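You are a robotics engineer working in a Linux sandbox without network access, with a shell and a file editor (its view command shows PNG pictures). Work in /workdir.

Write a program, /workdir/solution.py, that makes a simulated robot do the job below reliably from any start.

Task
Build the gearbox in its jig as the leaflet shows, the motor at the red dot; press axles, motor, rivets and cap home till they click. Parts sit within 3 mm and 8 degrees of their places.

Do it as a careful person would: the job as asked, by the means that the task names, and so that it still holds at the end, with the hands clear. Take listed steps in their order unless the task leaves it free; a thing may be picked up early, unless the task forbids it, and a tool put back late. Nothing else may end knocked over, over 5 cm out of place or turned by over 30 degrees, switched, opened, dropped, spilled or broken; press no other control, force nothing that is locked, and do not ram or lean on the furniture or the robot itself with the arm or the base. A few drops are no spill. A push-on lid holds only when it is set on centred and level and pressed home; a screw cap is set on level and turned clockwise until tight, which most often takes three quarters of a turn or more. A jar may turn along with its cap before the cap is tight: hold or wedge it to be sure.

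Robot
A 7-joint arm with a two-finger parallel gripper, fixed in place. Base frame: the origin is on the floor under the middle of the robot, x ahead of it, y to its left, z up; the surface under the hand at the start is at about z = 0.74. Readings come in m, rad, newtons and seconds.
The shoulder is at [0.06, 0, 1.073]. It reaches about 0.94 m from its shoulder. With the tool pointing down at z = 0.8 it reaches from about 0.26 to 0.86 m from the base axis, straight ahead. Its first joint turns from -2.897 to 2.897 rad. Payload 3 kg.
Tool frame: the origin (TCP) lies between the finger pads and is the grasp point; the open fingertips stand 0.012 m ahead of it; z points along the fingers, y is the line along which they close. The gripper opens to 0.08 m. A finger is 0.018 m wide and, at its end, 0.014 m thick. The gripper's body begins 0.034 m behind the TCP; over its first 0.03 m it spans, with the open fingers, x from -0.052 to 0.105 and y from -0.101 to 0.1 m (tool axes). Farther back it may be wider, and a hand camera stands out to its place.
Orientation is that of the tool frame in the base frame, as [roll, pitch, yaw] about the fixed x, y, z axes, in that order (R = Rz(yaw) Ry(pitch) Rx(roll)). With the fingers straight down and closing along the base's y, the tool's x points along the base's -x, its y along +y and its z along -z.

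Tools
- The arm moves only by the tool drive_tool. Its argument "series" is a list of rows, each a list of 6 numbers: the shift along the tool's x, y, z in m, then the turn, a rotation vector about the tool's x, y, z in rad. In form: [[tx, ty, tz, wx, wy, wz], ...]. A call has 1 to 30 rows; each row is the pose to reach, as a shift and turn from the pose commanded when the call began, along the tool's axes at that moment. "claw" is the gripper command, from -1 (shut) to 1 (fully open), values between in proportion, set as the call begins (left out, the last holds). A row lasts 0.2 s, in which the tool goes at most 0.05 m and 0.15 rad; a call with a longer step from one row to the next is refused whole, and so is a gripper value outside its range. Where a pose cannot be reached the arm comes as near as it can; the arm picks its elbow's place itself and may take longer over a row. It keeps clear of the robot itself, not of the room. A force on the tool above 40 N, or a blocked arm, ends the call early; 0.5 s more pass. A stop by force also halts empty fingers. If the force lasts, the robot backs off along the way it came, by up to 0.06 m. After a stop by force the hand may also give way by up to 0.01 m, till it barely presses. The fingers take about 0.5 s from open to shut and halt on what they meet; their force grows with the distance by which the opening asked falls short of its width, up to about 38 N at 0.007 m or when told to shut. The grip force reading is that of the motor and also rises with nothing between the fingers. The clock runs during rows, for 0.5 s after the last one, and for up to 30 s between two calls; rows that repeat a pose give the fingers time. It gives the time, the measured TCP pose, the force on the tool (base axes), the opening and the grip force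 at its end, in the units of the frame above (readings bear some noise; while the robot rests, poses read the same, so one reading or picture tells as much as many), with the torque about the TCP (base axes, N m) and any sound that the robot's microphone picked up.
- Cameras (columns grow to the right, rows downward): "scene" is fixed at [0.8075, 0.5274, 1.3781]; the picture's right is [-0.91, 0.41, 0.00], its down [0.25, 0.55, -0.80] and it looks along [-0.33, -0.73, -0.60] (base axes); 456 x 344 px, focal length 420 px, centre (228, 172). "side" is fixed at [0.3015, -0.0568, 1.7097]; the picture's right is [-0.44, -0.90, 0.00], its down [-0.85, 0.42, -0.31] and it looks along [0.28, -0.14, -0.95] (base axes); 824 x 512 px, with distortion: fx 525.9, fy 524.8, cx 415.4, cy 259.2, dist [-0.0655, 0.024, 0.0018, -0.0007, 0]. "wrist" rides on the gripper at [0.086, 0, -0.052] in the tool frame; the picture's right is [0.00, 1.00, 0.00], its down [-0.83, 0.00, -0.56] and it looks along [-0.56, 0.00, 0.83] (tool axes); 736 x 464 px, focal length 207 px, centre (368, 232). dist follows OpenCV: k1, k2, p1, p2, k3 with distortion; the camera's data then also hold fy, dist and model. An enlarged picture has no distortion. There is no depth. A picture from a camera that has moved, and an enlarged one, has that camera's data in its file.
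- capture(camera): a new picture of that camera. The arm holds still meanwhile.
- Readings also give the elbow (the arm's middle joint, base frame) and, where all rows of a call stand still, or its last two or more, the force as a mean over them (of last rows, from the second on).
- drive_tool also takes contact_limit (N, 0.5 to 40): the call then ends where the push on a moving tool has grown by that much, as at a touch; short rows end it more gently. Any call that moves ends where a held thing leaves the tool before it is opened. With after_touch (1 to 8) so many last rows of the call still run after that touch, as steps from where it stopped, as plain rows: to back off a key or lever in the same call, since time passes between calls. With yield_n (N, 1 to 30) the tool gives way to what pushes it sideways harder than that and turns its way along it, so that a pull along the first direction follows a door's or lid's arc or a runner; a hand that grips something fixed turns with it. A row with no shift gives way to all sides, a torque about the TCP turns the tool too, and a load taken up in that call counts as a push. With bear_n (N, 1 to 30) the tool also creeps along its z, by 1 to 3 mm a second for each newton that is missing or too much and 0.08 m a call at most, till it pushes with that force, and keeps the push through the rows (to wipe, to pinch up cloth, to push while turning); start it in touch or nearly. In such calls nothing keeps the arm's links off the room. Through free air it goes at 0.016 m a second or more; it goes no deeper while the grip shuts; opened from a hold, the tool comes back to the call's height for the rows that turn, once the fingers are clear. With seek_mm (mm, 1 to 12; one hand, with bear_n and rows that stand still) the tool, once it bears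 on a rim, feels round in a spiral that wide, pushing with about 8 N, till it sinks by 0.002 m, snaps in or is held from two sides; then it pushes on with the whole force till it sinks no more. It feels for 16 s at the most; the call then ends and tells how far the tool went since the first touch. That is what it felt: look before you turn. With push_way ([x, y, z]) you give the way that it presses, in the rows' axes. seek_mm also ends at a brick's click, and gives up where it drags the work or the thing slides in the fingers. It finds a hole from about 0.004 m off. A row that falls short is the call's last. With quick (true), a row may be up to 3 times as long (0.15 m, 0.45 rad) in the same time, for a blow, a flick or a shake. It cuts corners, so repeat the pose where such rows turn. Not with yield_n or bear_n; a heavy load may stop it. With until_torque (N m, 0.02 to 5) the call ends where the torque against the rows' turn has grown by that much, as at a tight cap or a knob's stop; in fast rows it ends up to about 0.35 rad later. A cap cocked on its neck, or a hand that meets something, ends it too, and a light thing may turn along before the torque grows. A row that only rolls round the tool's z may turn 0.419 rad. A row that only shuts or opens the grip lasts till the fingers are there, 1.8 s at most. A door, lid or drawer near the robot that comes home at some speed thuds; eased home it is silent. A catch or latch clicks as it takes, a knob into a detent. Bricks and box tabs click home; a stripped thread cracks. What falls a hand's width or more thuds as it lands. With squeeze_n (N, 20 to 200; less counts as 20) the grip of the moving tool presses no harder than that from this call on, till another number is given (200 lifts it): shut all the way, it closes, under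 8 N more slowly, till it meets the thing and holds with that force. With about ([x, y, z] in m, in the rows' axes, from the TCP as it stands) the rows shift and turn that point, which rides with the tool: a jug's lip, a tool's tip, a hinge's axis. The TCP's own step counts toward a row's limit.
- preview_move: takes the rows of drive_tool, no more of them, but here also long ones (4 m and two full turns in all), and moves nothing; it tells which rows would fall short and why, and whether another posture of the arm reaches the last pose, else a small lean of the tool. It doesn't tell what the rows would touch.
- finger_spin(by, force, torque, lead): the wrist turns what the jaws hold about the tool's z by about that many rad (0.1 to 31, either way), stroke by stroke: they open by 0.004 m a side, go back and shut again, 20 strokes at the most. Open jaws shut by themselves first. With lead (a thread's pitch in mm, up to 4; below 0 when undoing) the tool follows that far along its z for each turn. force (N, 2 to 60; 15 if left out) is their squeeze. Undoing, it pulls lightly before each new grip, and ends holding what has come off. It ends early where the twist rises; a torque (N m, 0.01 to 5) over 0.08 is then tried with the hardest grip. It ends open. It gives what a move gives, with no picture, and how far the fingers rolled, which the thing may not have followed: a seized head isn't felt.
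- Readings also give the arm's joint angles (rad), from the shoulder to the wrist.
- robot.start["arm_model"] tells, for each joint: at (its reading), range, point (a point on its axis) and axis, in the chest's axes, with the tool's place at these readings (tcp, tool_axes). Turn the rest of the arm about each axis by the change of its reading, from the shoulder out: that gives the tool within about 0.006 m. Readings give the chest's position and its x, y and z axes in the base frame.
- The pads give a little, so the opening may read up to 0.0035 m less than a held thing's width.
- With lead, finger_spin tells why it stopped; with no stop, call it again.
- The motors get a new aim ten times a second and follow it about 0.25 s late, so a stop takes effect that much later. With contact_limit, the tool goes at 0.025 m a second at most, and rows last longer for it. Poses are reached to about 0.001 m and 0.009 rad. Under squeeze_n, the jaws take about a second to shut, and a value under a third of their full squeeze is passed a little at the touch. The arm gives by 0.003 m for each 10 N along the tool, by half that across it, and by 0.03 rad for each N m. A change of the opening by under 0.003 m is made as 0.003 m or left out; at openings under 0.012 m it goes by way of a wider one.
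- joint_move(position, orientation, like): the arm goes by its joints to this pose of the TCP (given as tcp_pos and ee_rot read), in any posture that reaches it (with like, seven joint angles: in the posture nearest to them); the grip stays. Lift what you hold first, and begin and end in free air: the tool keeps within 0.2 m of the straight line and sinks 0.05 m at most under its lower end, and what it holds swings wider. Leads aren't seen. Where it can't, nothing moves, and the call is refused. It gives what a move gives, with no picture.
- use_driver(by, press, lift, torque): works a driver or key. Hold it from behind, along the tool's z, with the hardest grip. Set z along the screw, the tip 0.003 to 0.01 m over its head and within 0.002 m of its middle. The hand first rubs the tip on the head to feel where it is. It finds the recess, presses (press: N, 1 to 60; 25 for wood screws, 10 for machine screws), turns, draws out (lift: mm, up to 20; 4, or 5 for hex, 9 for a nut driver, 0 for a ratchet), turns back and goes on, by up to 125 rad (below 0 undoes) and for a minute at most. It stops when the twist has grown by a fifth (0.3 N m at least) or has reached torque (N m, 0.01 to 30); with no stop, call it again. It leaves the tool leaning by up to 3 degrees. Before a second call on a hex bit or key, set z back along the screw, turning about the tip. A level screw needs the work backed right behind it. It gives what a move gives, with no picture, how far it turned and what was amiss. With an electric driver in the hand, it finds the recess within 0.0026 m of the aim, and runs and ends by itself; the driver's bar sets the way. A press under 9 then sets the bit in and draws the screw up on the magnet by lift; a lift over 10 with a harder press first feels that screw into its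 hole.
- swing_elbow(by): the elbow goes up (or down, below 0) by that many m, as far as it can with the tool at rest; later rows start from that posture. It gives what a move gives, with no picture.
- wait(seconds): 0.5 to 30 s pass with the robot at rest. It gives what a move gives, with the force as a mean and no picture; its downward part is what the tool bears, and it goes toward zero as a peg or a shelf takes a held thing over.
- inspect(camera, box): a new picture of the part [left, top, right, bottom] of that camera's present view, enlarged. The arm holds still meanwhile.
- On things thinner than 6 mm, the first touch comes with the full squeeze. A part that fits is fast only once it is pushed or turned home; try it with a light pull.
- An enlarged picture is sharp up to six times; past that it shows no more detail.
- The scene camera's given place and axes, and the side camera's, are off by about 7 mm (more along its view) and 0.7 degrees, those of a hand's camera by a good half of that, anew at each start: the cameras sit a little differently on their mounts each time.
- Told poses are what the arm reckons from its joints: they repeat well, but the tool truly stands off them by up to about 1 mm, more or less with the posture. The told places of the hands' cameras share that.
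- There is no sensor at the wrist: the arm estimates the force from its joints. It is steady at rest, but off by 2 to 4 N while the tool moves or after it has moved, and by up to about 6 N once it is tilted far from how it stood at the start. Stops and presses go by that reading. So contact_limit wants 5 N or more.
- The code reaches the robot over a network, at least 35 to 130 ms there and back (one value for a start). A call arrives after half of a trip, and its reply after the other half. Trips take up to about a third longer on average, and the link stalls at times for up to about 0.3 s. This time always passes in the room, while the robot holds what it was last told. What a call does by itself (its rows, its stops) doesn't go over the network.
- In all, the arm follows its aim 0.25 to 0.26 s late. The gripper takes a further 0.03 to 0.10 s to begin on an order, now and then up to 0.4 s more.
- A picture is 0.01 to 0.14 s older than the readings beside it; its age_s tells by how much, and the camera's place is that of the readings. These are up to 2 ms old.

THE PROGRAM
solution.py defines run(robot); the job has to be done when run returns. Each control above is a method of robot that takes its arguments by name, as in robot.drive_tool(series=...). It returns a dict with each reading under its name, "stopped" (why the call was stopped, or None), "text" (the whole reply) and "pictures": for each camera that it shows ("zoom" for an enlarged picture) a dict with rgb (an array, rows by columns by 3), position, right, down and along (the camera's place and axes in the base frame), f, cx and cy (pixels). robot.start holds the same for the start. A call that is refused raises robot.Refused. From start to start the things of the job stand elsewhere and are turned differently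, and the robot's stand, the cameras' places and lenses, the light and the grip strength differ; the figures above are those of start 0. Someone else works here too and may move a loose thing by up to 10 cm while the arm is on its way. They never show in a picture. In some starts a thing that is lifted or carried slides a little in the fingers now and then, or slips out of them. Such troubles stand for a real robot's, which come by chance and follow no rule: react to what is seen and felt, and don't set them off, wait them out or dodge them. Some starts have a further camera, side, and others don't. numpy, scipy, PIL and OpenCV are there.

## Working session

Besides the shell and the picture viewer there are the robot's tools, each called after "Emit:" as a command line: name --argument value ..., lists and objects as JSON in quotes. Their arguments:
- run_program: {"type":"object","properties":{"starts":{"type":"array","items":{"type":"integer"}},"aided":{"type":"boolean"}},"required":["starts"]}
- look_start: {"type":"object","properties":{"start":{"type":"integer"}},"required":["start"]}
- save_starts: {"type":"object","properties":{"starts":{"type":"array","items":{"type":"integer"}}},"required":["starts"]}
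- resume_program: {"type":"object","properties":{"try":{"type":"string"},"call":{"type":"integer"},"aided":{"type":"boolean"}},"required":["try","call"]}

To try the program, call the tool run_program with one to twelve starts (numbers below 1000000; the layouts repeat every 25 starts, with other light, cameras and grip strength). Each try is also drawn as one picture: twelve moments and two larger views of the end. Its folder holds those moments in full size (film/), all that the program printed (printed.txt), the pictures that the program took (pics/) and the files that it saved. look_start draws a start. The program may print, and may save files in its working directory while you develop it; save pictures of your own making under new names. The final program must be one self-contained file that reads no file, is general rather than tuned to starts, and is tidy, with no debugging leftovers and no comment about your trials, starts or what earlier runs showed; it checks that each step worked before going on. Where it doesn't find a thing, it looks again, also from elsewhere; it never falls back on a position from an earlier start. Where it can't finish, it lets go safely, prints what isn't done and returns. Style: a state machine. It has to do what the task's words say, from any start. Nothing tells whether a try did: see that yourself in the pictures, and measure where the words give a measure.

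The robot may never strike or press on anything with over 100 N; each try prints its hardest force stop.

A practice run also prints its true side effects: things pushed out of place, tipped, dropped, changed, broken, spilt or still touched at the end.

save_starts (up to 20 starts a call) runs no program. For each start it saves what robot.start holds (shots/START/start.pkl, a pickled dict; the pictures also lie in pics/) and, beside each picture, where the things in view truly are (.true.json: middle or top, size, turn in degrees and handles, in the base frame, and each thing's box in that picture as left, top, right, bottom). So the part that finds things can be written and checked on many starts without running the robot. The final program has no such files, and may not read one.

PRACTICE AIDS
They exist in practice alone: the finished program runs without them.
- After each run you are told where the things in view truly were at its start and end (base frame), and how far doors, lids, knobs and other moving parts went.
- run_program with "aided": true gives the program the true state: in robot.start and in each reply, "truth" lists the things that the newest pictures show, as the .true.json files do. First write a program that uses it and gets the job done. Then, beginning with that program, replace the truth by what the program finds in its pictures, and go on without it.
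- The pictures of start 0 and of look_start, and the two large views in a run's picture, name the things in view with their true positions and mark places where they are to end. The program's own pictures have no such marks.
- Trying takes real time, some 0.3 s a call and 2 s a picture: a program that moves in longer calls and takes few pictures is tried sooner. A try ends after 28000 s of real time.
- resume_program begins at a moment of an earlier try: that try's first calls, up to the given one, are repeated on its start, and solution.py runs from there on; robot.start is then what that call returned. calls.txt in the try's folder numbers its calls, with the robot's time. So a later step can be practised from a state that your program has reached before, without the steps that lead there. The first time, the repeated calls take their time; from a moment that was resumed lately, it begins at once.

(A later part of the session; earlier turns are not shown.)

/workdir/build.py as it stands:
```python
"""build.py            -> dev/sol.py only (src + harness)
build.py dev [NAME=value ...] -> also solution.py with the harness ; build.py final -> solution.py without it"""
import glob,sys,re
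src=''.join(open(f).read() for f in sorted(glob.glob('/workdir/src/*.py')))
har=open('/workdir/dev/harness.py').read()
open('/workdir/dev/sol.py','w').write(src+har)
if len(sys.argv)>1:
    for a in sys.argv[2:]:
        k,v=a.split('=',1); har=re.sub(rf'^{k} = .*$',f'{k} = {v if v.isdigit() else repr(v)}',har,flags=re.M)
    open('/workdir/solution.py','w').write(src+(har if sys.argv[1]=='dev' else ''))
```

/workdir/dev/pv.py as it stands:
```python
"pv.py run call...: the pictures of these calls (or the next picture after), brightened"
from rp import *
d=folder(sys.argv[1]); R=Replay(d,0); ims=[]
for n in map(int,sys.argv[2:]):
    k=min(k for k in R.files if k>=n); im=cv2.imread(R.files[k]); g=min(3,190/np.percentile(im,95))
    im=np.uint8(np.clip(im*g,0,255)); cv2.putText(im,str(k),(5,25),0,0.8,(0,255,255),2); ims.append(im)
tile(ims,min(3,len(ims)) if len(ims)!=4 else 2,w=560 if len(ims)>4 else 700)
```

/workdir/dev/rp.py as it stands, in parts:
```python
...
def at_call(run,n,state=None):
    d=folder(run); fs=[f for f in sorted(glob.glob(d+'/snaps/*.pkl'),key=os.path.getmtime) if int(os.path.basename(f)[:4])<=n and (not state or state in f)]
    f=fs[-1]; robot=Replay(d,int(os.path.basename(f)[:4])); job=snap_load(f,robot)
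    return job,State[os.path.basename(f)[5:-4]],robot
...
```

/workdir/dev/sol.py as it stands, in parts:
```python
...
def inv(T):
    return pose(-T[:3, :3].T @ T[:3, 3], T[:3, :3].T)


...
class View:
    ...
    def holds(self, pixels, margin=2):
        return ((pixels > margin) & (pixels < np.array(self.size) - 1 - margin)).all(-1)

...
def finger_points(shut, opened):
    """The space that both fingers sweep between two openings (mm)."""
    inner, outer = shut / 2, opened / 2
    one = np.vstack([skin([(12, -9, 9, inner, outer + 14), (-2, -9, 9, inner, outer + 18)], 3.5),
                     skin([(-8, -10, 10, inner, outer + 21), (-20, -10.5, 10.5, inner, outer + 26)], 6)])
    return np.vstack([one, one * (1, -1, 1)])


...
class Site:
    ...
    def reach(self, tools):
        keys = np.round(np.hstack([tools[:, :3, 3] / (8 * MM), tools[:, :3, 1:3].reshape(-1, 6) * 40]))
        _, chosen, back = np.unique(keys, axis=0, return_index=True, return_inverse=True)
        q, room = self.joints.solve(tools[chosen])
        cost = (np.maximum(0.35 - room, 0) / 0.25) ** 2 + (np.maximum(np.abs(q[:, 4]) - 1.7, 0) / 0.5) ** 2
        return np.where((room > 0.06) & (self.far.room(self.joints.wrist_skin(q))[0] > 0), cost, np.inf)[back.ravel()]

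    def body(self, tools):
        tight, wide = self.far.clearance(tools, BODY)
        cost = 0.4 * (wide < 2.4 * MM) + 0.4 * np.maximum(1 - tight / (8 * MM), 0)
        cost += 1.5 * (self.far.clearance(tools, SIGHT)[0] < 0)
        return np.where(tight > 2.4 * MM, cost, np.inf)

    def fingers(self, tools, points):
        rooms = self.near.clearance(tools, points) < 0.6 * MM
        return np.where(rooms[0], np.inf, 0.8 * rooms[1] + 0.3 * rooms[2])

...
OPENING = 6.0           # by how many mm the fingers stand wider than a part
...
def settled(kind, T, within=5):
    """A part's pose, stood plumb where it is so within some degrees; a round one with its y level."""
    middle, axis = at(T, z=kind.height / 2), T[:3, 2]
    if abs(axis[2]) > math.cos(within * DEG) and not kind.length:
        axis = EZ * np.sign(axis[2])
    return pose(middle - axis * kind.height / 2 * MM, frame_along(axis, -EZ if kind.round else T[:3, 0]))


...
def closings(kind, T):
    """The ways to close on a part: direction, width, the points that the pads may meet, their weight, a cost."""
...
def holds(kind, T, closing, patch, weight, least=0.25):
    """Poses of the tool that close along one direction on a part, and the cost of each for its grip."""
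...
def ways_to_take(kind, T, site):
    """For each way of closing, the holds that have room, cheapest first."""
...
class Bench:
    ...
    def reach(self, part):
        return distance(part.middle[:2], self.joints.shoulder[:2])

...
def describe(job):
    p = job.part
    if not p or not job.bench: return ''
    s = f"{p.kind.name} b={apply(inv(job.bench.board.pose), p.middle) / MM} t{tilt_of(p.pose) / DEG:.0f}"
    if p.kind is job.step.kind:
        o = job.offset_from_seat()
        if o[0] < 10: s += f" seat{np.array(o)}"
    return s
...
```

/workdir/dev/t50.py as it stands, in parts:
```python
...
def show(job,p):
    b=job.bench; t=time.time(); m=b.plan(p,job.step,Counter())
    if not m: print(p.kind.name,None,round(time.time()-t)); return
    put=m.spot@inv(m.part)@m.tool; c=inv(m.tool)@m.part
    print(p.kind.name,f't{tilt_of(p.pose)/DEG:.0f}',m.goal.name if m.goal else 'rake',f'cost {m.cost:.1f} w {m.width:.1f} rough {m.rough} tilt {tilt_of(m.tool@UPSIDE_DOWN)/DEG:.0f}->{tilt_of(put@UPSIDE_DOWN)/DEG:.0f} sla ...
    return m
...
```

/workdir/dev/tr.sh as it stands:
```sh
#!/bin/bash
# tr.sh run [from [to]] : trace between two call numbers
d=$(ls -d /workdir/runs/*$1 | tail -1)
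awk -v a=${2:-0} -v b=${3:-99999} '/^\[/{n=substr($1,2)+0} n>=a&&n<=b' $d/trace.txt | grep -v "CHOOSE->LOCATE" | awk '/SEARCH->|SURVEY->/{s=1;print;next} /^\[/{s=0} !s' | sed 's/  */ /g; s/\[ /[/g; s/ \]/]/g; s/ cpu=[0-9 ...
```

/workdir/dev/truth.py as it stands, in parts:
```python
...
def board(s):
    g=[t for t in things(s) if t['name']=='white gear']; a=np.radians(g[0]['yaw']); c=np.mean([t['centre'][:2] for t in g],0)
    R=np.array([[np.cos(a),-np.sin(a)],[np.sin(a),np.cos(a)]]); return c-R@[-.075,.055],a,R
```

View /workdir/runs/046_start317/film.png

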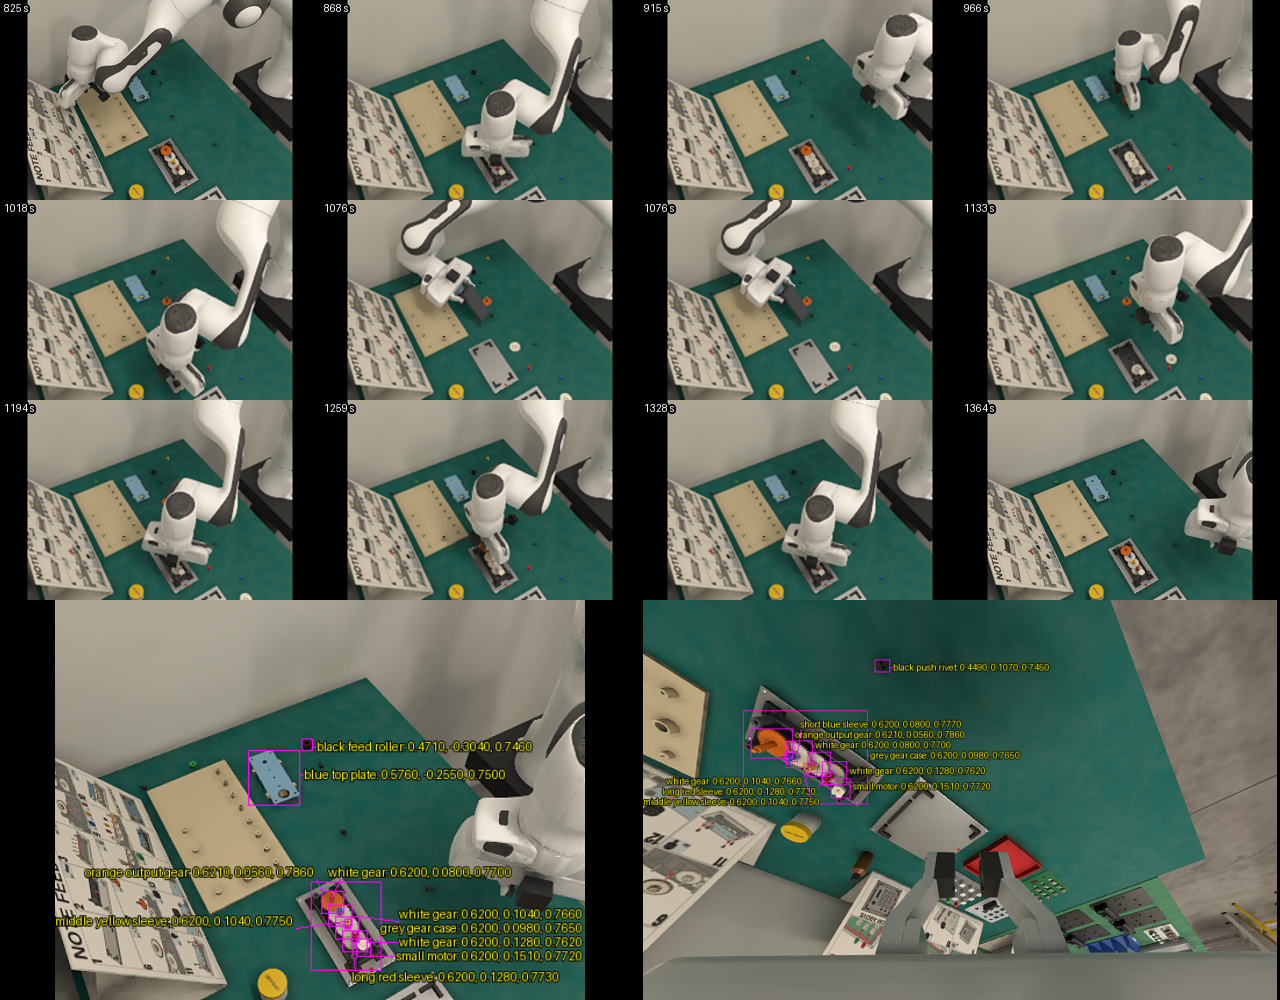

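```bash
cd /workdir && python build.py dev
```

```text
(no output)
```

Emit:
run_program --starts '[400,402,403,405,408,422,424,401]'

```text
start 400: the program ran to its end; ended at 996 s after 588 calls; force stops 0; side effects: none; picture: runs/047_start400/film.png
truly, at the start (base frame, m): grey gear case middle [0.498, -0.107, 0.757], turned 71.0 degrees; white gear middle [0.76, -0.104, 0.758], turned -89.0 degrees; white gear middle [0.761, -0.154, 0.758], turned -89.0 degrees; white gear middle [0.761, -0.204, 0.758], turned -89.0 degrees; orange output gear middle [0.688, -0.258, 0.762], turned -163.0 degrees; long red sleeve middle [0.619, -0.009, 0.756], turned -57.0 degrees; middle yellow sleeve middle [0.729, -0.353, 0.752], turned -143.0 degrees; short blue sleeve middle [0.755, -0.361, 0.75], turned -95.0 degrees; blue top plate middle [0.569, -0.345, 0.75], turned -91.0 degrees; black feed roller middle [0.693, -0.087, 0.752], turned -121.0 degrees; small motor middle [0.643, -0.067, 0.751], turned 91.0 degrees; black push rivet middle [0.493, -0.217, 0.745], turned -80.0 degrees; black push rivet middle [0.812, -0.291, 0.745], turned -42.0 degrees; black push rivet middle [0.586, -0.424, 0.745], turned -89.0 degrees; black push rivet middle [0.406, -0.381, 0.745], turned -155.0 degrees; green shaft cap middle [0.643, -0.384, 0.75], turned -6.0 degrees
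truly, at the end (base frame, m): grey gear case middle [0.62, 0.048, 0.765], turned -90.0 degrees; white gear middle [0.62, 0.078, 0.762], turned -30.0 degrees; white gear middle [0.62, 0.054, 0.766], turned -28.0 degrees; white gear middle [0.62, 0.03, 0.77], turned -29.0 degrees; orange output gear middle [0.621, 0.006, 0.786], turned -147.0 degrees; long red sleeve middle [0.621, 0.078, 0.773], turned 20.0 degrees; middle yellow sleeve middle [0.62, 0.054, 0.775], turned -70.0 degrees; short blue sleeve middle [0.62, 0.03, 0.777], turned -19.0 degrees; blue top plate middle [0.62, 0.048, 0.783], turned -90.0 degrees; black feed roller middle [0.621, 0.006, 0.791], turned -76.0 degrees; steel axle middle [0.62, 0.03, 0.769], turned -29.0 degrees; small motor middle [0.62, 0.101, 0.772], turned -89.0 degrees; black push rivet middle [0.641, 0.108, 0.784], turned 25.0 degrees; black push rivet middle [0.599, 0.108, 0.784], turned 101.0 degrees; black push rivet middle [0.599, -0.013, 0.784], turned 136.0 degrees; black push rivet middle [0.641, -0.013, 0.784], turned 0.0 degrees
The gearbox is built.
built 20 cpu 167 MB 247 {'SEARCH': 0, 'LOCATE': 24, 'PICK': 29, 'PRESS': 10}

start 402: the program ran to its end; ended at 1097 s after 653 calls; force stops 0; side effects: none; picture: runs/047_start402/film.png
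truly, at the start (base frame, m): grey gear case middle [0.282, -0.402, 0.757], turned 112.0 degrees; white gear middle [0.511, -0.585, 0.758], turned -135.0 degrees; white gear middle [0.476, -0.62, 0.758], turned -135.0 degrees; white gear middle [0.44, -0.656, 0.758], turned -135.0 degrees; orange output gear middle [0.376, -0.67, 0.762], turned 92.0 degrees; long red sleeve middle [0.372, -0.371, 0.748], turned -127.0 degrees; middle yellow sleeve middle [0.46, -0.692, 0.746], turned 52.0 degrees; short blue sleeve middle [0.344, -0.563, 0.75], turned 80.0 degrees; blue top plate middle [0.193, -0.562, 0.75], turned -132.0 degrees; black feed roller middle [0.096, -0.609, 0.746], turned 161.0 degrees; steel axle middle [0.432, -0.505, 0.762], turned -135.0 degrees; steel axle middle [0.406, -0.53, 0.762], turned -135.0 degrees; steel axle middle [0.381, -0.555, 0.762], turned -135.0 degrees; steel axle middle [0.355, -0.581, 0.762], turned -135.0 degrees; small motor middle [0.489, -0.486, 0.748], turned 64.0 degrees; black push rivet middle [0.219, -0.764, 0.745], turned 113.0 degrees
truly, at the end (base frame, m): grey gear case middle [0.507, -0.37, 0.765], turned -135.0 degrees; white gear middle [0.528, -0.349, 0.762], turned -90.0 degrees; white gear middle [0.512, -0.365, 0.766], turned -76.0 degrees; white gear middle [0.495, -0.382, 0.77], turned -83.0 degrees; orange output gear middle [0.478, -0.4, 0.786], turned 106.0 degrees; long red sleeve middle [0.529, -0.349, 0.773], turned -63.0 degrees; middle yellow sleeve middle [0.512, -0.365, 0.775], turned 104.0 degrees; short blue sleeve middle [0.495, -0.382, 0.777], turned 152.0 degrees; blue top plate middle [0.508, -0.37, 0.783], turned -135.0 degrees; black feed roller middle [0.478, -0.4, 0.791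], turned -123.0 degrees; steel axle middle [0.495, -0.383, 0.769], turned -75.0 degrees; small motor middle [0.545, -0.332, 0.772], turned -135.0 degrees; black push rivet middle [0.48, -0.427, 0.784], turned -59.0 degrees; black push rivet middle [0.45, -0.398, 0.784], turned -180.0 degrees; black push rivet middle [0.565, -0.342, 0.784], turned -15.0 degrees; black push rivet middle [0.535, -0.312, 0.784], turned 179.0 degrees
The gearbox is built.
built 20 cpu 191 MB 314 {'SEARCH': 1, 'LOCATE': 26, 'PICK': 31, 'PRESS': 10}

start 403: the program ran to its end; ended at 1039 s after 551 calls; force stops 0; side effects: none; picture: runs/047_start403/film.png
truly, at the start (base frame, m): grey gear case middle [0.379, 0.345, 0.757], turned -10.0 degrees; white gear middle [0.656, 0.511, 0.758], turned -45.0 degrees; white gear middle [0.691, 0.476, 0.758], turned -45.0 degrees; white gear middle [0.727, 0.44, 0.758], turned -45.0 degrees; orange output gear middle [0.747, 0.378, 0.762], turned 11.0 degrees; long red sleeve middle [0.458, 0.604, 0.748], turned 175.0 degrees; middle yellow sleeve middle [0.817, 0.296, 0.752], turned -142.0 degrees; short blue sleeve middle [0.582, 0.112, 0.744], turned 4.0 degrees; blue top plate middle [0.666, 0.21, 0.75], turned -45.0 degrees; black feed roller middle [0.465, 0.208, 0.746], turned 39.0 degrees; small motor middle [0.492, 0.475, 0.757], turned 159.0 degrees; black push rivet middle [0.858, 0.25, 0.745], turned 83.0 degrees; black push rivet middle [0.798, 0.194, 0.745], turned -28.0 degrees; black push rivet middle [0.537, 0.184, 0.745], turned -39.0 degrees; black push rivet middle [0.494, 0.268, 0.745], turned 44.0 degrees; green shaft cap middle [0.559, 0.271, 0.744], turned 20.0 degrees
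truly, at the end (base frame, m): grey gear case middle [0.44, 0.507, 0.765], turned -45.0 degrees; white gear middle [0.419, 0.529, 0.762], turned 30.0 degrees; white gear middle [0.436, 0.511, 0.766], turned 15.0 degrees; white gear middle [0.453, 0.495, 0.77], turned 4.0 degrees; orange output gear middle [0.47, 0.478, 0.786], turned 25.0 degrees; long red sleeve middle [0.419, 0.529, 0.773], turned -124.0 degrees; middle yellow sleeve middle [0.436, 0.512, 0.775], turned -27.0 degrees; short blue sleeve middle [0.453, 0.495, 0.777], turned -25.0 degrees; blue top plate middle [0.611, 0.325, 0.745], turned -45.0 degrees; black feed roller middle [0.465, 0.208, 0.746], turned 39.0 degrees; small motor middle [0.402, 0.545, 0.772], turned 137.0 degrees; black push rivet middle [0.34, 0.405, 0.745], turned -52.0 degrees; black push rivet middle [0.798, 0.194, 0.745], turned -28.0 degrees; black push rivet middle [0.537, 0.184, 0.745], turned -39.0 degrees; black push rivet middle [0.494, 0.268, 0.745], turned 44.0 degrees; green shaft cap middle [0.559, 0.271, 0.744], turned 20.0 degrees
Not built in: plate, rivet, rivet, rivet, rivet, roller, cap
built 13 cpu 263 MB 303 {'SEARCH': 5, 'LOCATE': 39, 'PICK': 17, 'PRESS': 5}

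start 405: the program ran to its end; ended at 1216 s after 710 calls; force stops 0; side effects: none; picture: runs/047_start405/film.png
truly, at the start (base frame, m): grey gear case middle [0.47, 0.316, 0.757], turned -161.0 degrees; white gear middle [0.616, 0.548, 0.758], turned -46.0 degrees; white gear middle [0.651, 0.513, 0.758], turned -46.0 degrees; white gear middle [0.686, 0.477, 0.758], turned -46.0 degrees; orange output gear middle [0.754, 0.435, 0.762], turned -21.0 degrees; long red sleeve middle [0.743, 0.301, 0.754], turned -149.0 degrees; middle yellow sleeve middle [0.677, 0.385, 0.752], turned 136.0 degrees; short blue sleeve middle [0.43, 0.512, 0.752], turned -142.0 degrees; blue top plate middle [0.615, 0.185, 0.75], turned -44.0 degrees; black feed roller middle [0.599, 0.44, 0.752], turned -48.0 degrees; steel axle middle [0.535, 0.47, 0.762], turned -46.0 degrees; steel axle middle [0.56, 0.444, 0.762], turned -46.0 degrees; steel axle middle [0.585, 0.419, 0.762], turned -46.0 degrees; steel axle middle [0.61, 0.393, 0.762], turned -46.0 degrees; small motor middle [0.582, 0.49, 0.754], turned -73.0 degrees; black push rivet middle [0.39, 0.244, 0.745], turned -47.0 degrees
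truly, at the end (base frame, m): grey gear case middle [0.405, 0.543, 0.765], turned -45.0 degrees; white gear middle [0.384, 0.564, 0.762], turned 14.0 degrees; white gear middle [0.401, 0.547, 0.766], turned 0.0 degrees; white gear middle [0.418, 0.53, 0.77], turned 14.0 degrees; orange output gear middle [0.435, 0.514, 0.787], turned 7.0 degrees; long red sleeve middle [0.384, 0.564, 0.773], turned -39.0 degrees; middle yellow sleeve middle [0.401, 0.547, 0.775], turned -151.0 degrees; short blue sleeve middle [0.418, 0.531, 0.777], turned 142.0 degrees; blue top plate middle [0.405, 0.544, 0.783], turned -45.0 degrees; black feed roller middle [0.435, 0.514, 0.791], turned -48.0 degrees; steel axle middle [0.418, 0.531, 0.769], turned -2.0 degrees; small motor middle [0.367, 0.581, 0.772], turned -44.0 degrees; black push rivet middle [0.433, 0.486, 0.784], turned -75.0 degrees; black push rivet middle [0.377, 0.601, 0.784], turned -76.0 degrees; black push rivet middle [0.462, 0.515, 0.784], turned 0.0 degrees; black push rivet middle [0.347, 0.571, 0.784], turned -135.0 degrees
The gearbox is built.
built 20 cpu 213 MB 298 {'SEARCH': 1, 'LOCATE': 33, 'PICK': 35, 'PRESS': 10}

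start 408: the program ran to its end; ended at 1111 s after 639 calls; force stops 1, the hardest at 40 N; side effects: none; picture: runs/047_start408/film.png
truly, at the start (base frame, m): grey gear case middle [0.396, -0.176, 0.757], turned 59.0 degrees; white gear middle [0.784, -0.06, 0.758], turned -91.0 degrees; white gear middle [0.784, -0.11, 0.758], turned -91.0 degrees; white gear middle [0.783, -0.16, 0.758], turned -91.0 degrees; orange output gear middle [0.752, -0.232, 0.762], turned 100.0 degrees; long red sleeve middle [0.694, 0.122, 0.748], turned 79.0 degrees; middle yellow sleeve middle [0.611, -0.385, 0.746], turned 100.0 degrees; short blue sleeve middle [0.759, 0.021, 0.744], turned -73.0 degrees; blue top plate middle [0.57, -0.272, 0.75], turned -90.0 degrees; black feed roller middle [0.636, -0.15, 0.75], turned -125.0 degrees; small motor middle [0.631, 0.013, 0.756], turned -114.0 degrees; black push rivet middle [0.633, -0.352, 0.745], turned 155.0 degrees; black push rivet middle [0.764, 0.068, 0.745], turned 54.0 degrees; black push rivet middle [0.559, -0.147, 0.745], turned -36.0 degrees; green shaft cap middle [0.702, -0.277, 0.75], turned 63.0 degrees; plate rest middle [0.57, -0.272, 0.744], turned -90.0 degrees
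truly, at the end (base frame, m): grey gear case middle [0.62, 0.098, 0.765], turned -90.0 degrees; white gear middle [0.62, 0.128, 0.762], turned -45.0 degrees; white gear middle [0.62, 0.104, 0.766], turned -38.0 degrees; white gear middle [0.62, 0.08, 0.77], turned -31.0 degrees; orange output gear middle [0.621, 0.056, 0.786], turned 112.0 degrees; long red sleeve middle [0.62, 0.128, 0.773], turned 137.0 degrees; middle yellow sleeve middle [0.62, 0.104, 0.775], turned -124.0 degrees; short blue sleeve middle [0.62, 0.08, 0.777], turned -46.0 degrees; blue top plate middle [0.62, 0.098, 0.783], turned -90.0 degrees; black feed roller middle [0.621, 0.056, 0.791], turned -126.0 degrees; steel axle middle [0.62, 0.08, 0.769], turned -31.0 degrees; small motor middle [0.62, 0.151, 0.772], turned -91.0 degrees; black push rivet middle [0.641, 0.038, 0.784], turned -15.0 degrees; black push rivet middle [0.641, 0.159, 0.784], turned 30.0 degrees; black push rivet middle [0.599, 0.038, 0.784], turned -110.0 degrees; black push rivet middle [0.599, 0.159, 0.784], turned -30.0 degrees
The gearbox is built.
built 20 cpu 189 MB 254 {'SEARCH': 0, 'LOCATE': 27, 'PICK': 31, 'PRESS': 10}

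start 422: the program ran to its end; ended at 1082 s after 626 calls; force stops 0; side effects: none; picture: runs/047_start422/film.png
truly, at the start (base frame, m): grey gear case middle [0.375, 0.321, 0.757], turned 47.0 degrees; white gear middle [0.68, 0.497, 0.758], turned -50.0 degrees; white gear middle [0.712, 0.459, 0.758], turned -50.0 degrees; white gear middle [0.745, 0.421, 0.758], turned -50.0 degrees; orange output gear middle [0.777, 0.383, 0.77], turned -50.0 degrees; long red sleeve middle [0.501, 0.359, 0.748], turned -118.0 degrees; middle yellow sleeve middle [0.595, 0.535, 0.746], turned -10.0 degrees; blue top plate middle [0.647, 0.164, 0.75], turned -77.0 degrees; black feed roller middle [0.761, 0.326, 0.752], turned 143.0 degrees; small motor middle [0.543, 0.508, 0.748], turned 130.0 degrees; black push rivet middle [0.527, 0.56, 0.745], turned -98.0 degrees; black push rivet middle [0.461, 0.201, 0.745], turned -34.0 degrees; black push rivet middle [0.553, 0.584, 0.745], turned 32.0 degrees; black push rivet middle [0.624, 0.505, 0.745], turned 138.0 degrees; green shaft cap middle [0.741, 0.237, 0.75], turned 66.0 degrees; plate rest middle [0.647, 0.164, 0.744], turned -77.0 degrees
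truly, at the end (base frame, m): grey gear case middle [0.44, 0.507, 0.765], turned -45.0 degrees; white gear middle [0.419, 0.529, 0.762], turned -22.0 degrees; white gear middle [0.436, 0.512, 0.766], turned 1.0 degrees; white gear middle [0.453, 0.495, 0.77], turned 2.0 degrees; orange output gear middle [0.47, 0.478, 0.786], turned -35.0 degrees; long red sleeve middle [0.419, 0.529, 0.773], turned -49.0 degrees; middle yellow sleeve middle [0.436, 0.512, 0.775], turned 35.0 degrees; short blue sleeve middle [0.453, 0.495, 0.777], turned -57.0 degrees; blue top plate middle [0.441, 0.507, 0.783], turned -45.0 degrees; black feed roller middle [0.47, 0.478, 0.791], turned 158.0 degrees; steel axle middle [0.453, 0.495, 0.769], turned 10.0 degrees; small motor middle [0.403, 0.545, 0.772], turned 134.0 degrees; black push rivet middle [0.383, 0.535, 0.784], turned -150.0 degrees; black push rivet middle [0.498, 0.48, 0.784], turned -20.0 degrees; black push rivet middle [0.413, 0.565, 0.784], turned 76.0 degrees; black push rivet middle [0.468, 0.45, 0.784], turned 57.0 degrees
The gearbox is built.
built 20 cpu 208 MB 247 {'SEARCH': 0, 'LOCATE': 26, 'PICK': 31, 'PRESS': 10}

start 424: the program ran to its end; ended at 1167 s after 691 calls; force stops 0; side effects: none; picture: runs/047_start424/film.png
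truly, at the start (base frame, m): grey gear case middle [0.491, -0.192, 0.757], turned -133.0 degrees; white gear middle [0.775, -0.202, 0.758], turned -90.0 degrees; white gear middle [0.775, -0.252, 0.758], turned -90.0 degrees; white gear middle [0.775, -0.302, 0.758], turned -90.0 degrees; orange output gear middle [0.775, -0.352, 0.77], turned -90.0 degrees; long red sleeve middle [0.383, -0.201, 0.748], turned 177.0 degrees; middle yellow sleeve middle [0.725, -0.403, 0.752], turned 155.0 degrees; short blue sleeve middle [0.385, -0.374, 0.744], turned 40.0 degrees; blue top plate middle [0.584, -0.405, 0.75], turned -91.0 degrees; black feed roller middle [0.801, -0.487, 0.75], turned -124.0 degrees; small motor middle [0.726, -0.106, 0.748], turned 29.0 degrees; black push rivet middle [0.721, -0.368, 0.751], turned 78.0 degrees; black push rivet middle [0.712, -0.501, 0.745], turned 61.0 degrees; black push rivet middle [0.623, -0.536, 0.745], turned 143.0 degrees; black push rivet middle [0.428, -0.294, 0.745], turned -18.0 degrees; green shaft cap middle [0.793, -0.139, 0.744], turned 64.0 degrees
truly, at the end (base frame, m): grey gear case middle [0.62, -0.052, 0.765], turned -90.0 degrees; white gear middle [0.62, -0.023, 0.762], turned -121.0 degrees; white gear middle [0.62, -0.046, 0.766], turned -120.0 degrees; white gear middle [0.62, -0.071, 0.77], turned -105.0 degrees; orange output gear middle [0.62, -0.094, 0.786], turned -73.0 degrees; long red sleeve middle [0.62, -0.022, 0.773], turned 138.0 degrees; middle yellow sleeve middle [0.62, -0.046, 0.775], turned -131.0 degrees; short blue sleeve middle [0.62, -0.07, 0.777], turned 45.0 degrees; blue top plate middle [0.621, -0.052, 0.783], turned -90.0 degrees; black feed roller middle [0.62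, -0.094, 0.791], turned 105.0 degrees; steel axle middle [0.62, -0.07, 0.769], turned -105.0 degrees; small motor middle [0.62, 0.001, 0.772], turned 91.0 degrees; black push rivet middle [0.599, -0.113, 0.784], turned -104.0 degrees; black push rivet middle [0.599, 0.008, 0.784], turned -89.0 degrees; black push rivet middle [0.641, -0.113, 0.784], turned 14.0 degrees; black push rivet middle [0.641, 0.008, 0.784], turned 30.0 degrees
The gearbox is built.
built 20 cpu 189 MB 298 {'SEARCH': 2, 'LOCATE': 29, 'PICK': 33, 'PRESS': 10}

start 401: the program ran to its end; ended at 1756 s after 1044 calls; force stops 0; side effects: none; picture: runs/047_start401/film.png
truly, at the start (base frame, m): grey gear case middle [0.462, 0.252, 0.757], turned -137.0 degrees; white gear middle [0.656, 0.511, 0.758], turned -45.0 degrees; white gear middle [0.691, 0.476, 0.758], turned -45.0 degrees; white gear middle [0.727, 0.44, 0.758], turned -45.0 degrees; orange output gear middle [0.762, 0.405, 0.77], turned -45.0 degrees; long red sleeve middle [0.837, 0.356, 0.754], turned 160.0 degrees; middle yellow sleeve middle [0.633, 0.411, 0.752], turned -148.0 degrees; blue top plate middle [0.71, 0.185, 0.75], turned -47.0 degrees; black feed roller middle [0.604, 0.181, 0.746], turned 57.0 degrees; steel axle middle [0.575, 0.432, 0.762], turned -45.0 degrees; small motor middle [0.584, 0.56, 0.748], turned -15.0 degrees; black push rivet middle [0.653, 0.147, 0.745], turned -164.0 degrees; black push rivet middle [0.536, 0.422, 0.746], turned -148.0 degrees; black push rivet middle [0.356, 0.448, 0.745], turned -130.0 degrees; black push rivet middle [0.591, 0.315, 0.745], turned -152.0 degrees; green shaft cap middle [0.86, 0.216, 0.744], turned 169.0 degrees
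truly, at the end (base frame, m): grey gear case middle [0.44, 0.508, 0.765], turned -45.0 degrees; white gear middle [0.419, 0.529, 0.762], turned 17.0 degrees; white gear middle [0.436, 0.512, 0.766], turned 14.0 degrees; white gear middle [0.453, 0.495, 0.77], turned 16.0 degrees; orange output gear middle [0.47, 0.478, 0.786], turned -30.0 degrees; long red sleeve middle [0.419, 0.529, 0.773], turned -109.0 degrees; middle yellow sleeve middle [0.436, 0.512, 0.775], turned 74.0 degrees; blue top plate middle [0.44, 0.508, 0.783], turned -45.0 degrees; black feed roller middle [0.471, 0.478, 0.791], turned 86.0 degrees; steel axle middle [0.453, 0.495, 0.769], turned 15.0 degrees; small motor middle [0.403, 0.545, 0.772], turned -48.0 degrees; black push rivet middle [0.498, 0.48, 0.784], turned 60.0 degrees; black push rivet middle [0.412, 0.566, 0.784], turned -44.0 degrees; black push rivet middle [0.383, 0.536, 0.784], turned -106.0 degrees; black push rivet middle [0.468, 0.45, 0.784], turned -148.0 degrees; green shaft cap middle [0.47, 0.478, 0.802], turned -39.0 degrees
The gearbox is built.
built 20 cpu 316 MB 320 {'SEARCH': 6, 'LOCATE': 42, 'PICK': 43, 'PRESS': 10}
```

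```bash
cd /workdir; python dev/an.py 047_start403 | cut -c1-1500 | tail -12; python dev/an.py 047_start401 | cut -c1-900; python dev/an.py 047_start408 | cut -c1-700 | grep -n -i "40\|stop\|FORCE" | head
```

```text
== 047_start403 
42 motor: L42(.46 t90) holder8.2,45/45 
62 case: L62(.67 t0) seat0.2,0/0 
85 axle: L85(.69 t0) seat0.0,0/0 P14 * L111(.67 t0) seat0.0,0/0 P13 * L135(.67 t0) seat0.0,0/0 P15 * L159(.64 t0) seat0.0,0/0 P14 * 
182 white gear: L182(.81 t0) seat0.6,0/0 L202(.76 t0) seat0.7,0/0 L222(.77 t0) seat1.1,4/4 
242 output gear: L242(.77 t0) seat0.0,0/0 
262 motor: L262(.59 t0) seat0.8,0/0 C(0.2 0.8 0.8) home1.5,0/0 P14 * 
297 red sleeve: L297(.88 t0) seat0.1,0/0 
317 yellow sleeve: L317(.80 t0) seat0.3,12/12 
337 blue sleeve: L337(.91 t0) seat0.2,0/0 
357 rivet: L357(.66 t92) aside12.8,25/25 
372 plate: L372(.82 t0) seat0.2,0/0 CARRY383>SEARCH SEARCH385 L403(.84 t7) noplan L407(.82 t6) noplan L411(.85 t7) noplan L415(.83 t7) noplan L419( t7)>SEARCH SEARCH419 L437(.83 t7) noplan L441(.83 t7) noplan L445(.84 t7) noplan L449(.81 t7) noplan L453( t7)>SEARCH SEARCH453 L471(.79 t6) noplan L475(.84 t7) noplan L479(.84 t7) noplan L483(.83 t7) noplan L487( t7)>SEARCH SEARCH487 L505(.79 t6) noplan L509(.81 t7) noplan L513(.84 t7) noplan L517(.82 t7) noplan L521( t7)>SEARCH SEARCH521 L542(.85 t7) noplan L546(.84 t7) noplan L550( t7)>FINISH
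== 047_start401 
34 case: L34(.68 t0) seat0.1,0/0 pick38>LOCATE[met=0.25 gap=60.2] L40(.25 t0)>SEARCH SEARCH44 L62(.71 t0) seat0.1,0/0 A74(h.44 d7.8 r1 g.77) 
82 axle: L82(.68 t0) seat0.0,0/0 P15 * L105(.65 t0) seat0.0,0/0 P14 * L131(.67 t0) seat0.0,0/0 P17 * L154(.69 t0) seat0.0,0/0 P17 * 
177 white gear: L177(.81 t0) seat0.6,0/0 L197(.75 t0) seat0.7,0/0 L217(.76 t0) seat1.1,4/4 
237 output gear: L237(.76 t0) seat0.1,8/8 
257 motor: L257(.73 t90) holder7.3,34/56 x x x x x x x L330(.64 t89) seat6.2,30/59 A346(h.61 d2.0 r9 g.74) x x x x x x A399(h.53 d6.3 r4 g.78) L405(0.18 t0)>SEARCH SEARCH409 L427(.68 t89) holder9.0,48/41 L445(.62 t1) seat0.8,0/0 C(0.1 1.1 2.5) home1.5,0/0 P15 * 
482 red sleeve: L482(.77 t0) seat0.9,25/25 
502 yellow sleeve: L502(.71 t90) lying11.3,0/0 L517(.74 t90) upright6.8,48/30 L532(.85 t0) seat0.1,0/0 
552 blue sleeve: L552(.82 t0) seat0.2,0/0 A564(h.85 d1.6 r0 g.64) 
572 cap: L572(.87 t0) upright6.3,30/30 
588 plate: L588(.80 t0) seat0.2,0/0 
608 rivet: L608(.81 t90) lying9.6,0/0 L623(.76 t90) holder7.7,50/40 L641(.74 t0) seat0.3,0/0 A656(h.62 d0.4 r4 g.72) P19 * L667(.22 t51)>SEARCH SEARCH671 L689(.80 t90) lying9.4,0/0 L704(.75 t90) lying13.6,0/0 CARRY715>SEARCH SEARCH717 L735(.85 t180) aside11.2,0/0 L750(.80 t180) aside17.2,0/0 L765(.77 t180) lying18.2,48/27 L780(.75 t90) seat6.9,52/38 x C(0.0 1.4 0.1) home0.7,0/0 P19 * L823(.72 t90) seat6.0,42/48 C(0.1 1.2 0.3) home0.7,0/0 P18 * L857(.80 t90) lying9.3,0/0 CARRY868>SEARCH SEARCH870 L888(.81 t90) lying14.0,16/16 L903(.78 t90) aside11.2,0/0 L918(.73 t90) seat5.5,50/40 CARRY929>SEARCH SEARCH931 L949(.77 t90) aside17.3,0/0 L964(.80 t90) seat6.5,45/45 C(0.1 1.3 0.5 ) home0.7,0/0 P19 * 
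998 roller: L998(.87 t0) seat0.0,0/0 
1021 cap: L1021(.85 t0) seat0.2,0/0 P12 *
1:== 047_start408 
4:94 axle: L94(.71 t0) seat0.0,0/0 P17 * L117(.72 t0) seat0.0,0/0 P18 * L140(.71 t0) seat0.0,0/0 P16 * L163(.71 t0) seat0.0,0/0 P20 * 
13:413 rivet: L413(.77 t90) holder8.2,50/40 L431(.77 t0) seat0.3,0/0 P16 * L454(.81 t90) lying9.5,8/8 L469(.80 t90) seat5.8,50/40 C(0.0 1.3 0.7) home0.7,0/0 P16 * L505(.80 t90) seat9.0,50/40 C(0.0 1.4 0.2 ) home0.7,0/0 P15 * L546(.84 t90) lying11.3,4/4 L561(.79 t90) seat5.5,50/40 C(0.0 1.3 0.1) home0.7,0/0 P16 * 
```

```bash
cd /workdir/dev && python pv.py 047_start403 404 405 406 407; W=200 ./tr.sh 047_start403 372 410 | head -30; cat > t106.py <<'EOF'
from t50 import *
job,_,_=at_call('047_start403',407,'PLAN'); print(describe(job)); p=job.part; b=job.bench
print(inv(b.board.pose)@p.pose); show(job,p)
site=b.site(p.middle,p)
print([len(w) for w in ways_to_take(p.kind,p.pose,site)])
T=settled(p.kind,p.pose)
for closing,width,patch,weight,extra in closings(p.kind,T):
    tools,cost=holds(p.kind,T,closing,patch,weight); print(len(tools))
    print('reach',np.isfinite(site.reach(tools)).sum(),'body',np.isfinite(site.body(tools)).sum(),'fing',np.isfinite(site.fingers(tools,finger_points(width,width+OPENING))).sum())
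EOF
python t106.py
```

```text
[372] LOCATE->PLAN plate b=[95.39 -150.34 10.54] t0 t=708
 fit plate met=0.97 d=[-0.01 -0.28 0.14] r=[0.27 -0.76 -0.19]
 fit plate met=0.82 d=[0.1 -0.1 -0.32] r=[-0.08 0.43 0.11]
[376] PLAN->PICK plate b=[95.39 -150.34 10.54] t0 goal=seat cost=0.2 w=54.0 rough=False tilt 0->0 lift=0.0 mid=[-1. -0. 6.39] t=708
[376] PICK->CARRY plate b=[95.39 -150.34 10.54] t0 gap=53.8 t=719
 fit plate met=0.95 d=[0.17 -0.66 0.11] r=[0.12 0.03 -0.05]
[383] CARRY->SEARCH plate b=[-64.03 -101.35 53.74] t0 t=724
 #384 [] row 9: the held thing left th p=[588.3 358.1 799.7] F=[-1. 1. 0.] 
[385] SEARCH->CHOOSE plate b=[-64.03 -101.35 53.74] t0 roller[-46 -294 5].87; cap[-24 -184 5].99; rivet[22 -261 5]; rivet[-68 -232 5]; rivet[201 -70 5]; rivet[-275 -243 7]; plate[-25 -108 5] fix=[-3.1
[403] LOCATE->PLAN plate b=[-24.43 -108.44 5.04] t7 t=762
 fit plate met=0.93 d=[-0.22 -0.65 0.57] r=[0.74 -1.15 -0.15]
 fit plate met=0.84 d=[0.46 0.35 -0.57] r=[-0.33 0.96 0.24]
[407] PLAN->CHOOSE plate b=[-24.43 -108.44 5.04] t7 t=762
[407] LOCATE->PLAN plate b=[-24.55 -108.46 5.07] t6 t=770
 fit plate met=0.93 d=[-0.49 -0.33 0.65] r=[0.41 -0.92 -0.22]
 fit plate met=0.82 d=[0.39 0.4 -0.63] r=[-0.48 1.02 0.21]
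plate b=[ -24.429 -108.441    5.042] t7
[[ 1.    -0.002  0.002 -0.024]
 [ 0.002  0.993 -0.115 -0.108]
 [-0.002  0.115  0.993  0.004]
 [ 0.     0.     0.     1.   ]]
plate None 0
[0, 0]
523
reach 486 body 420 fing 0
523
reach 388 body 385 fing 0
```

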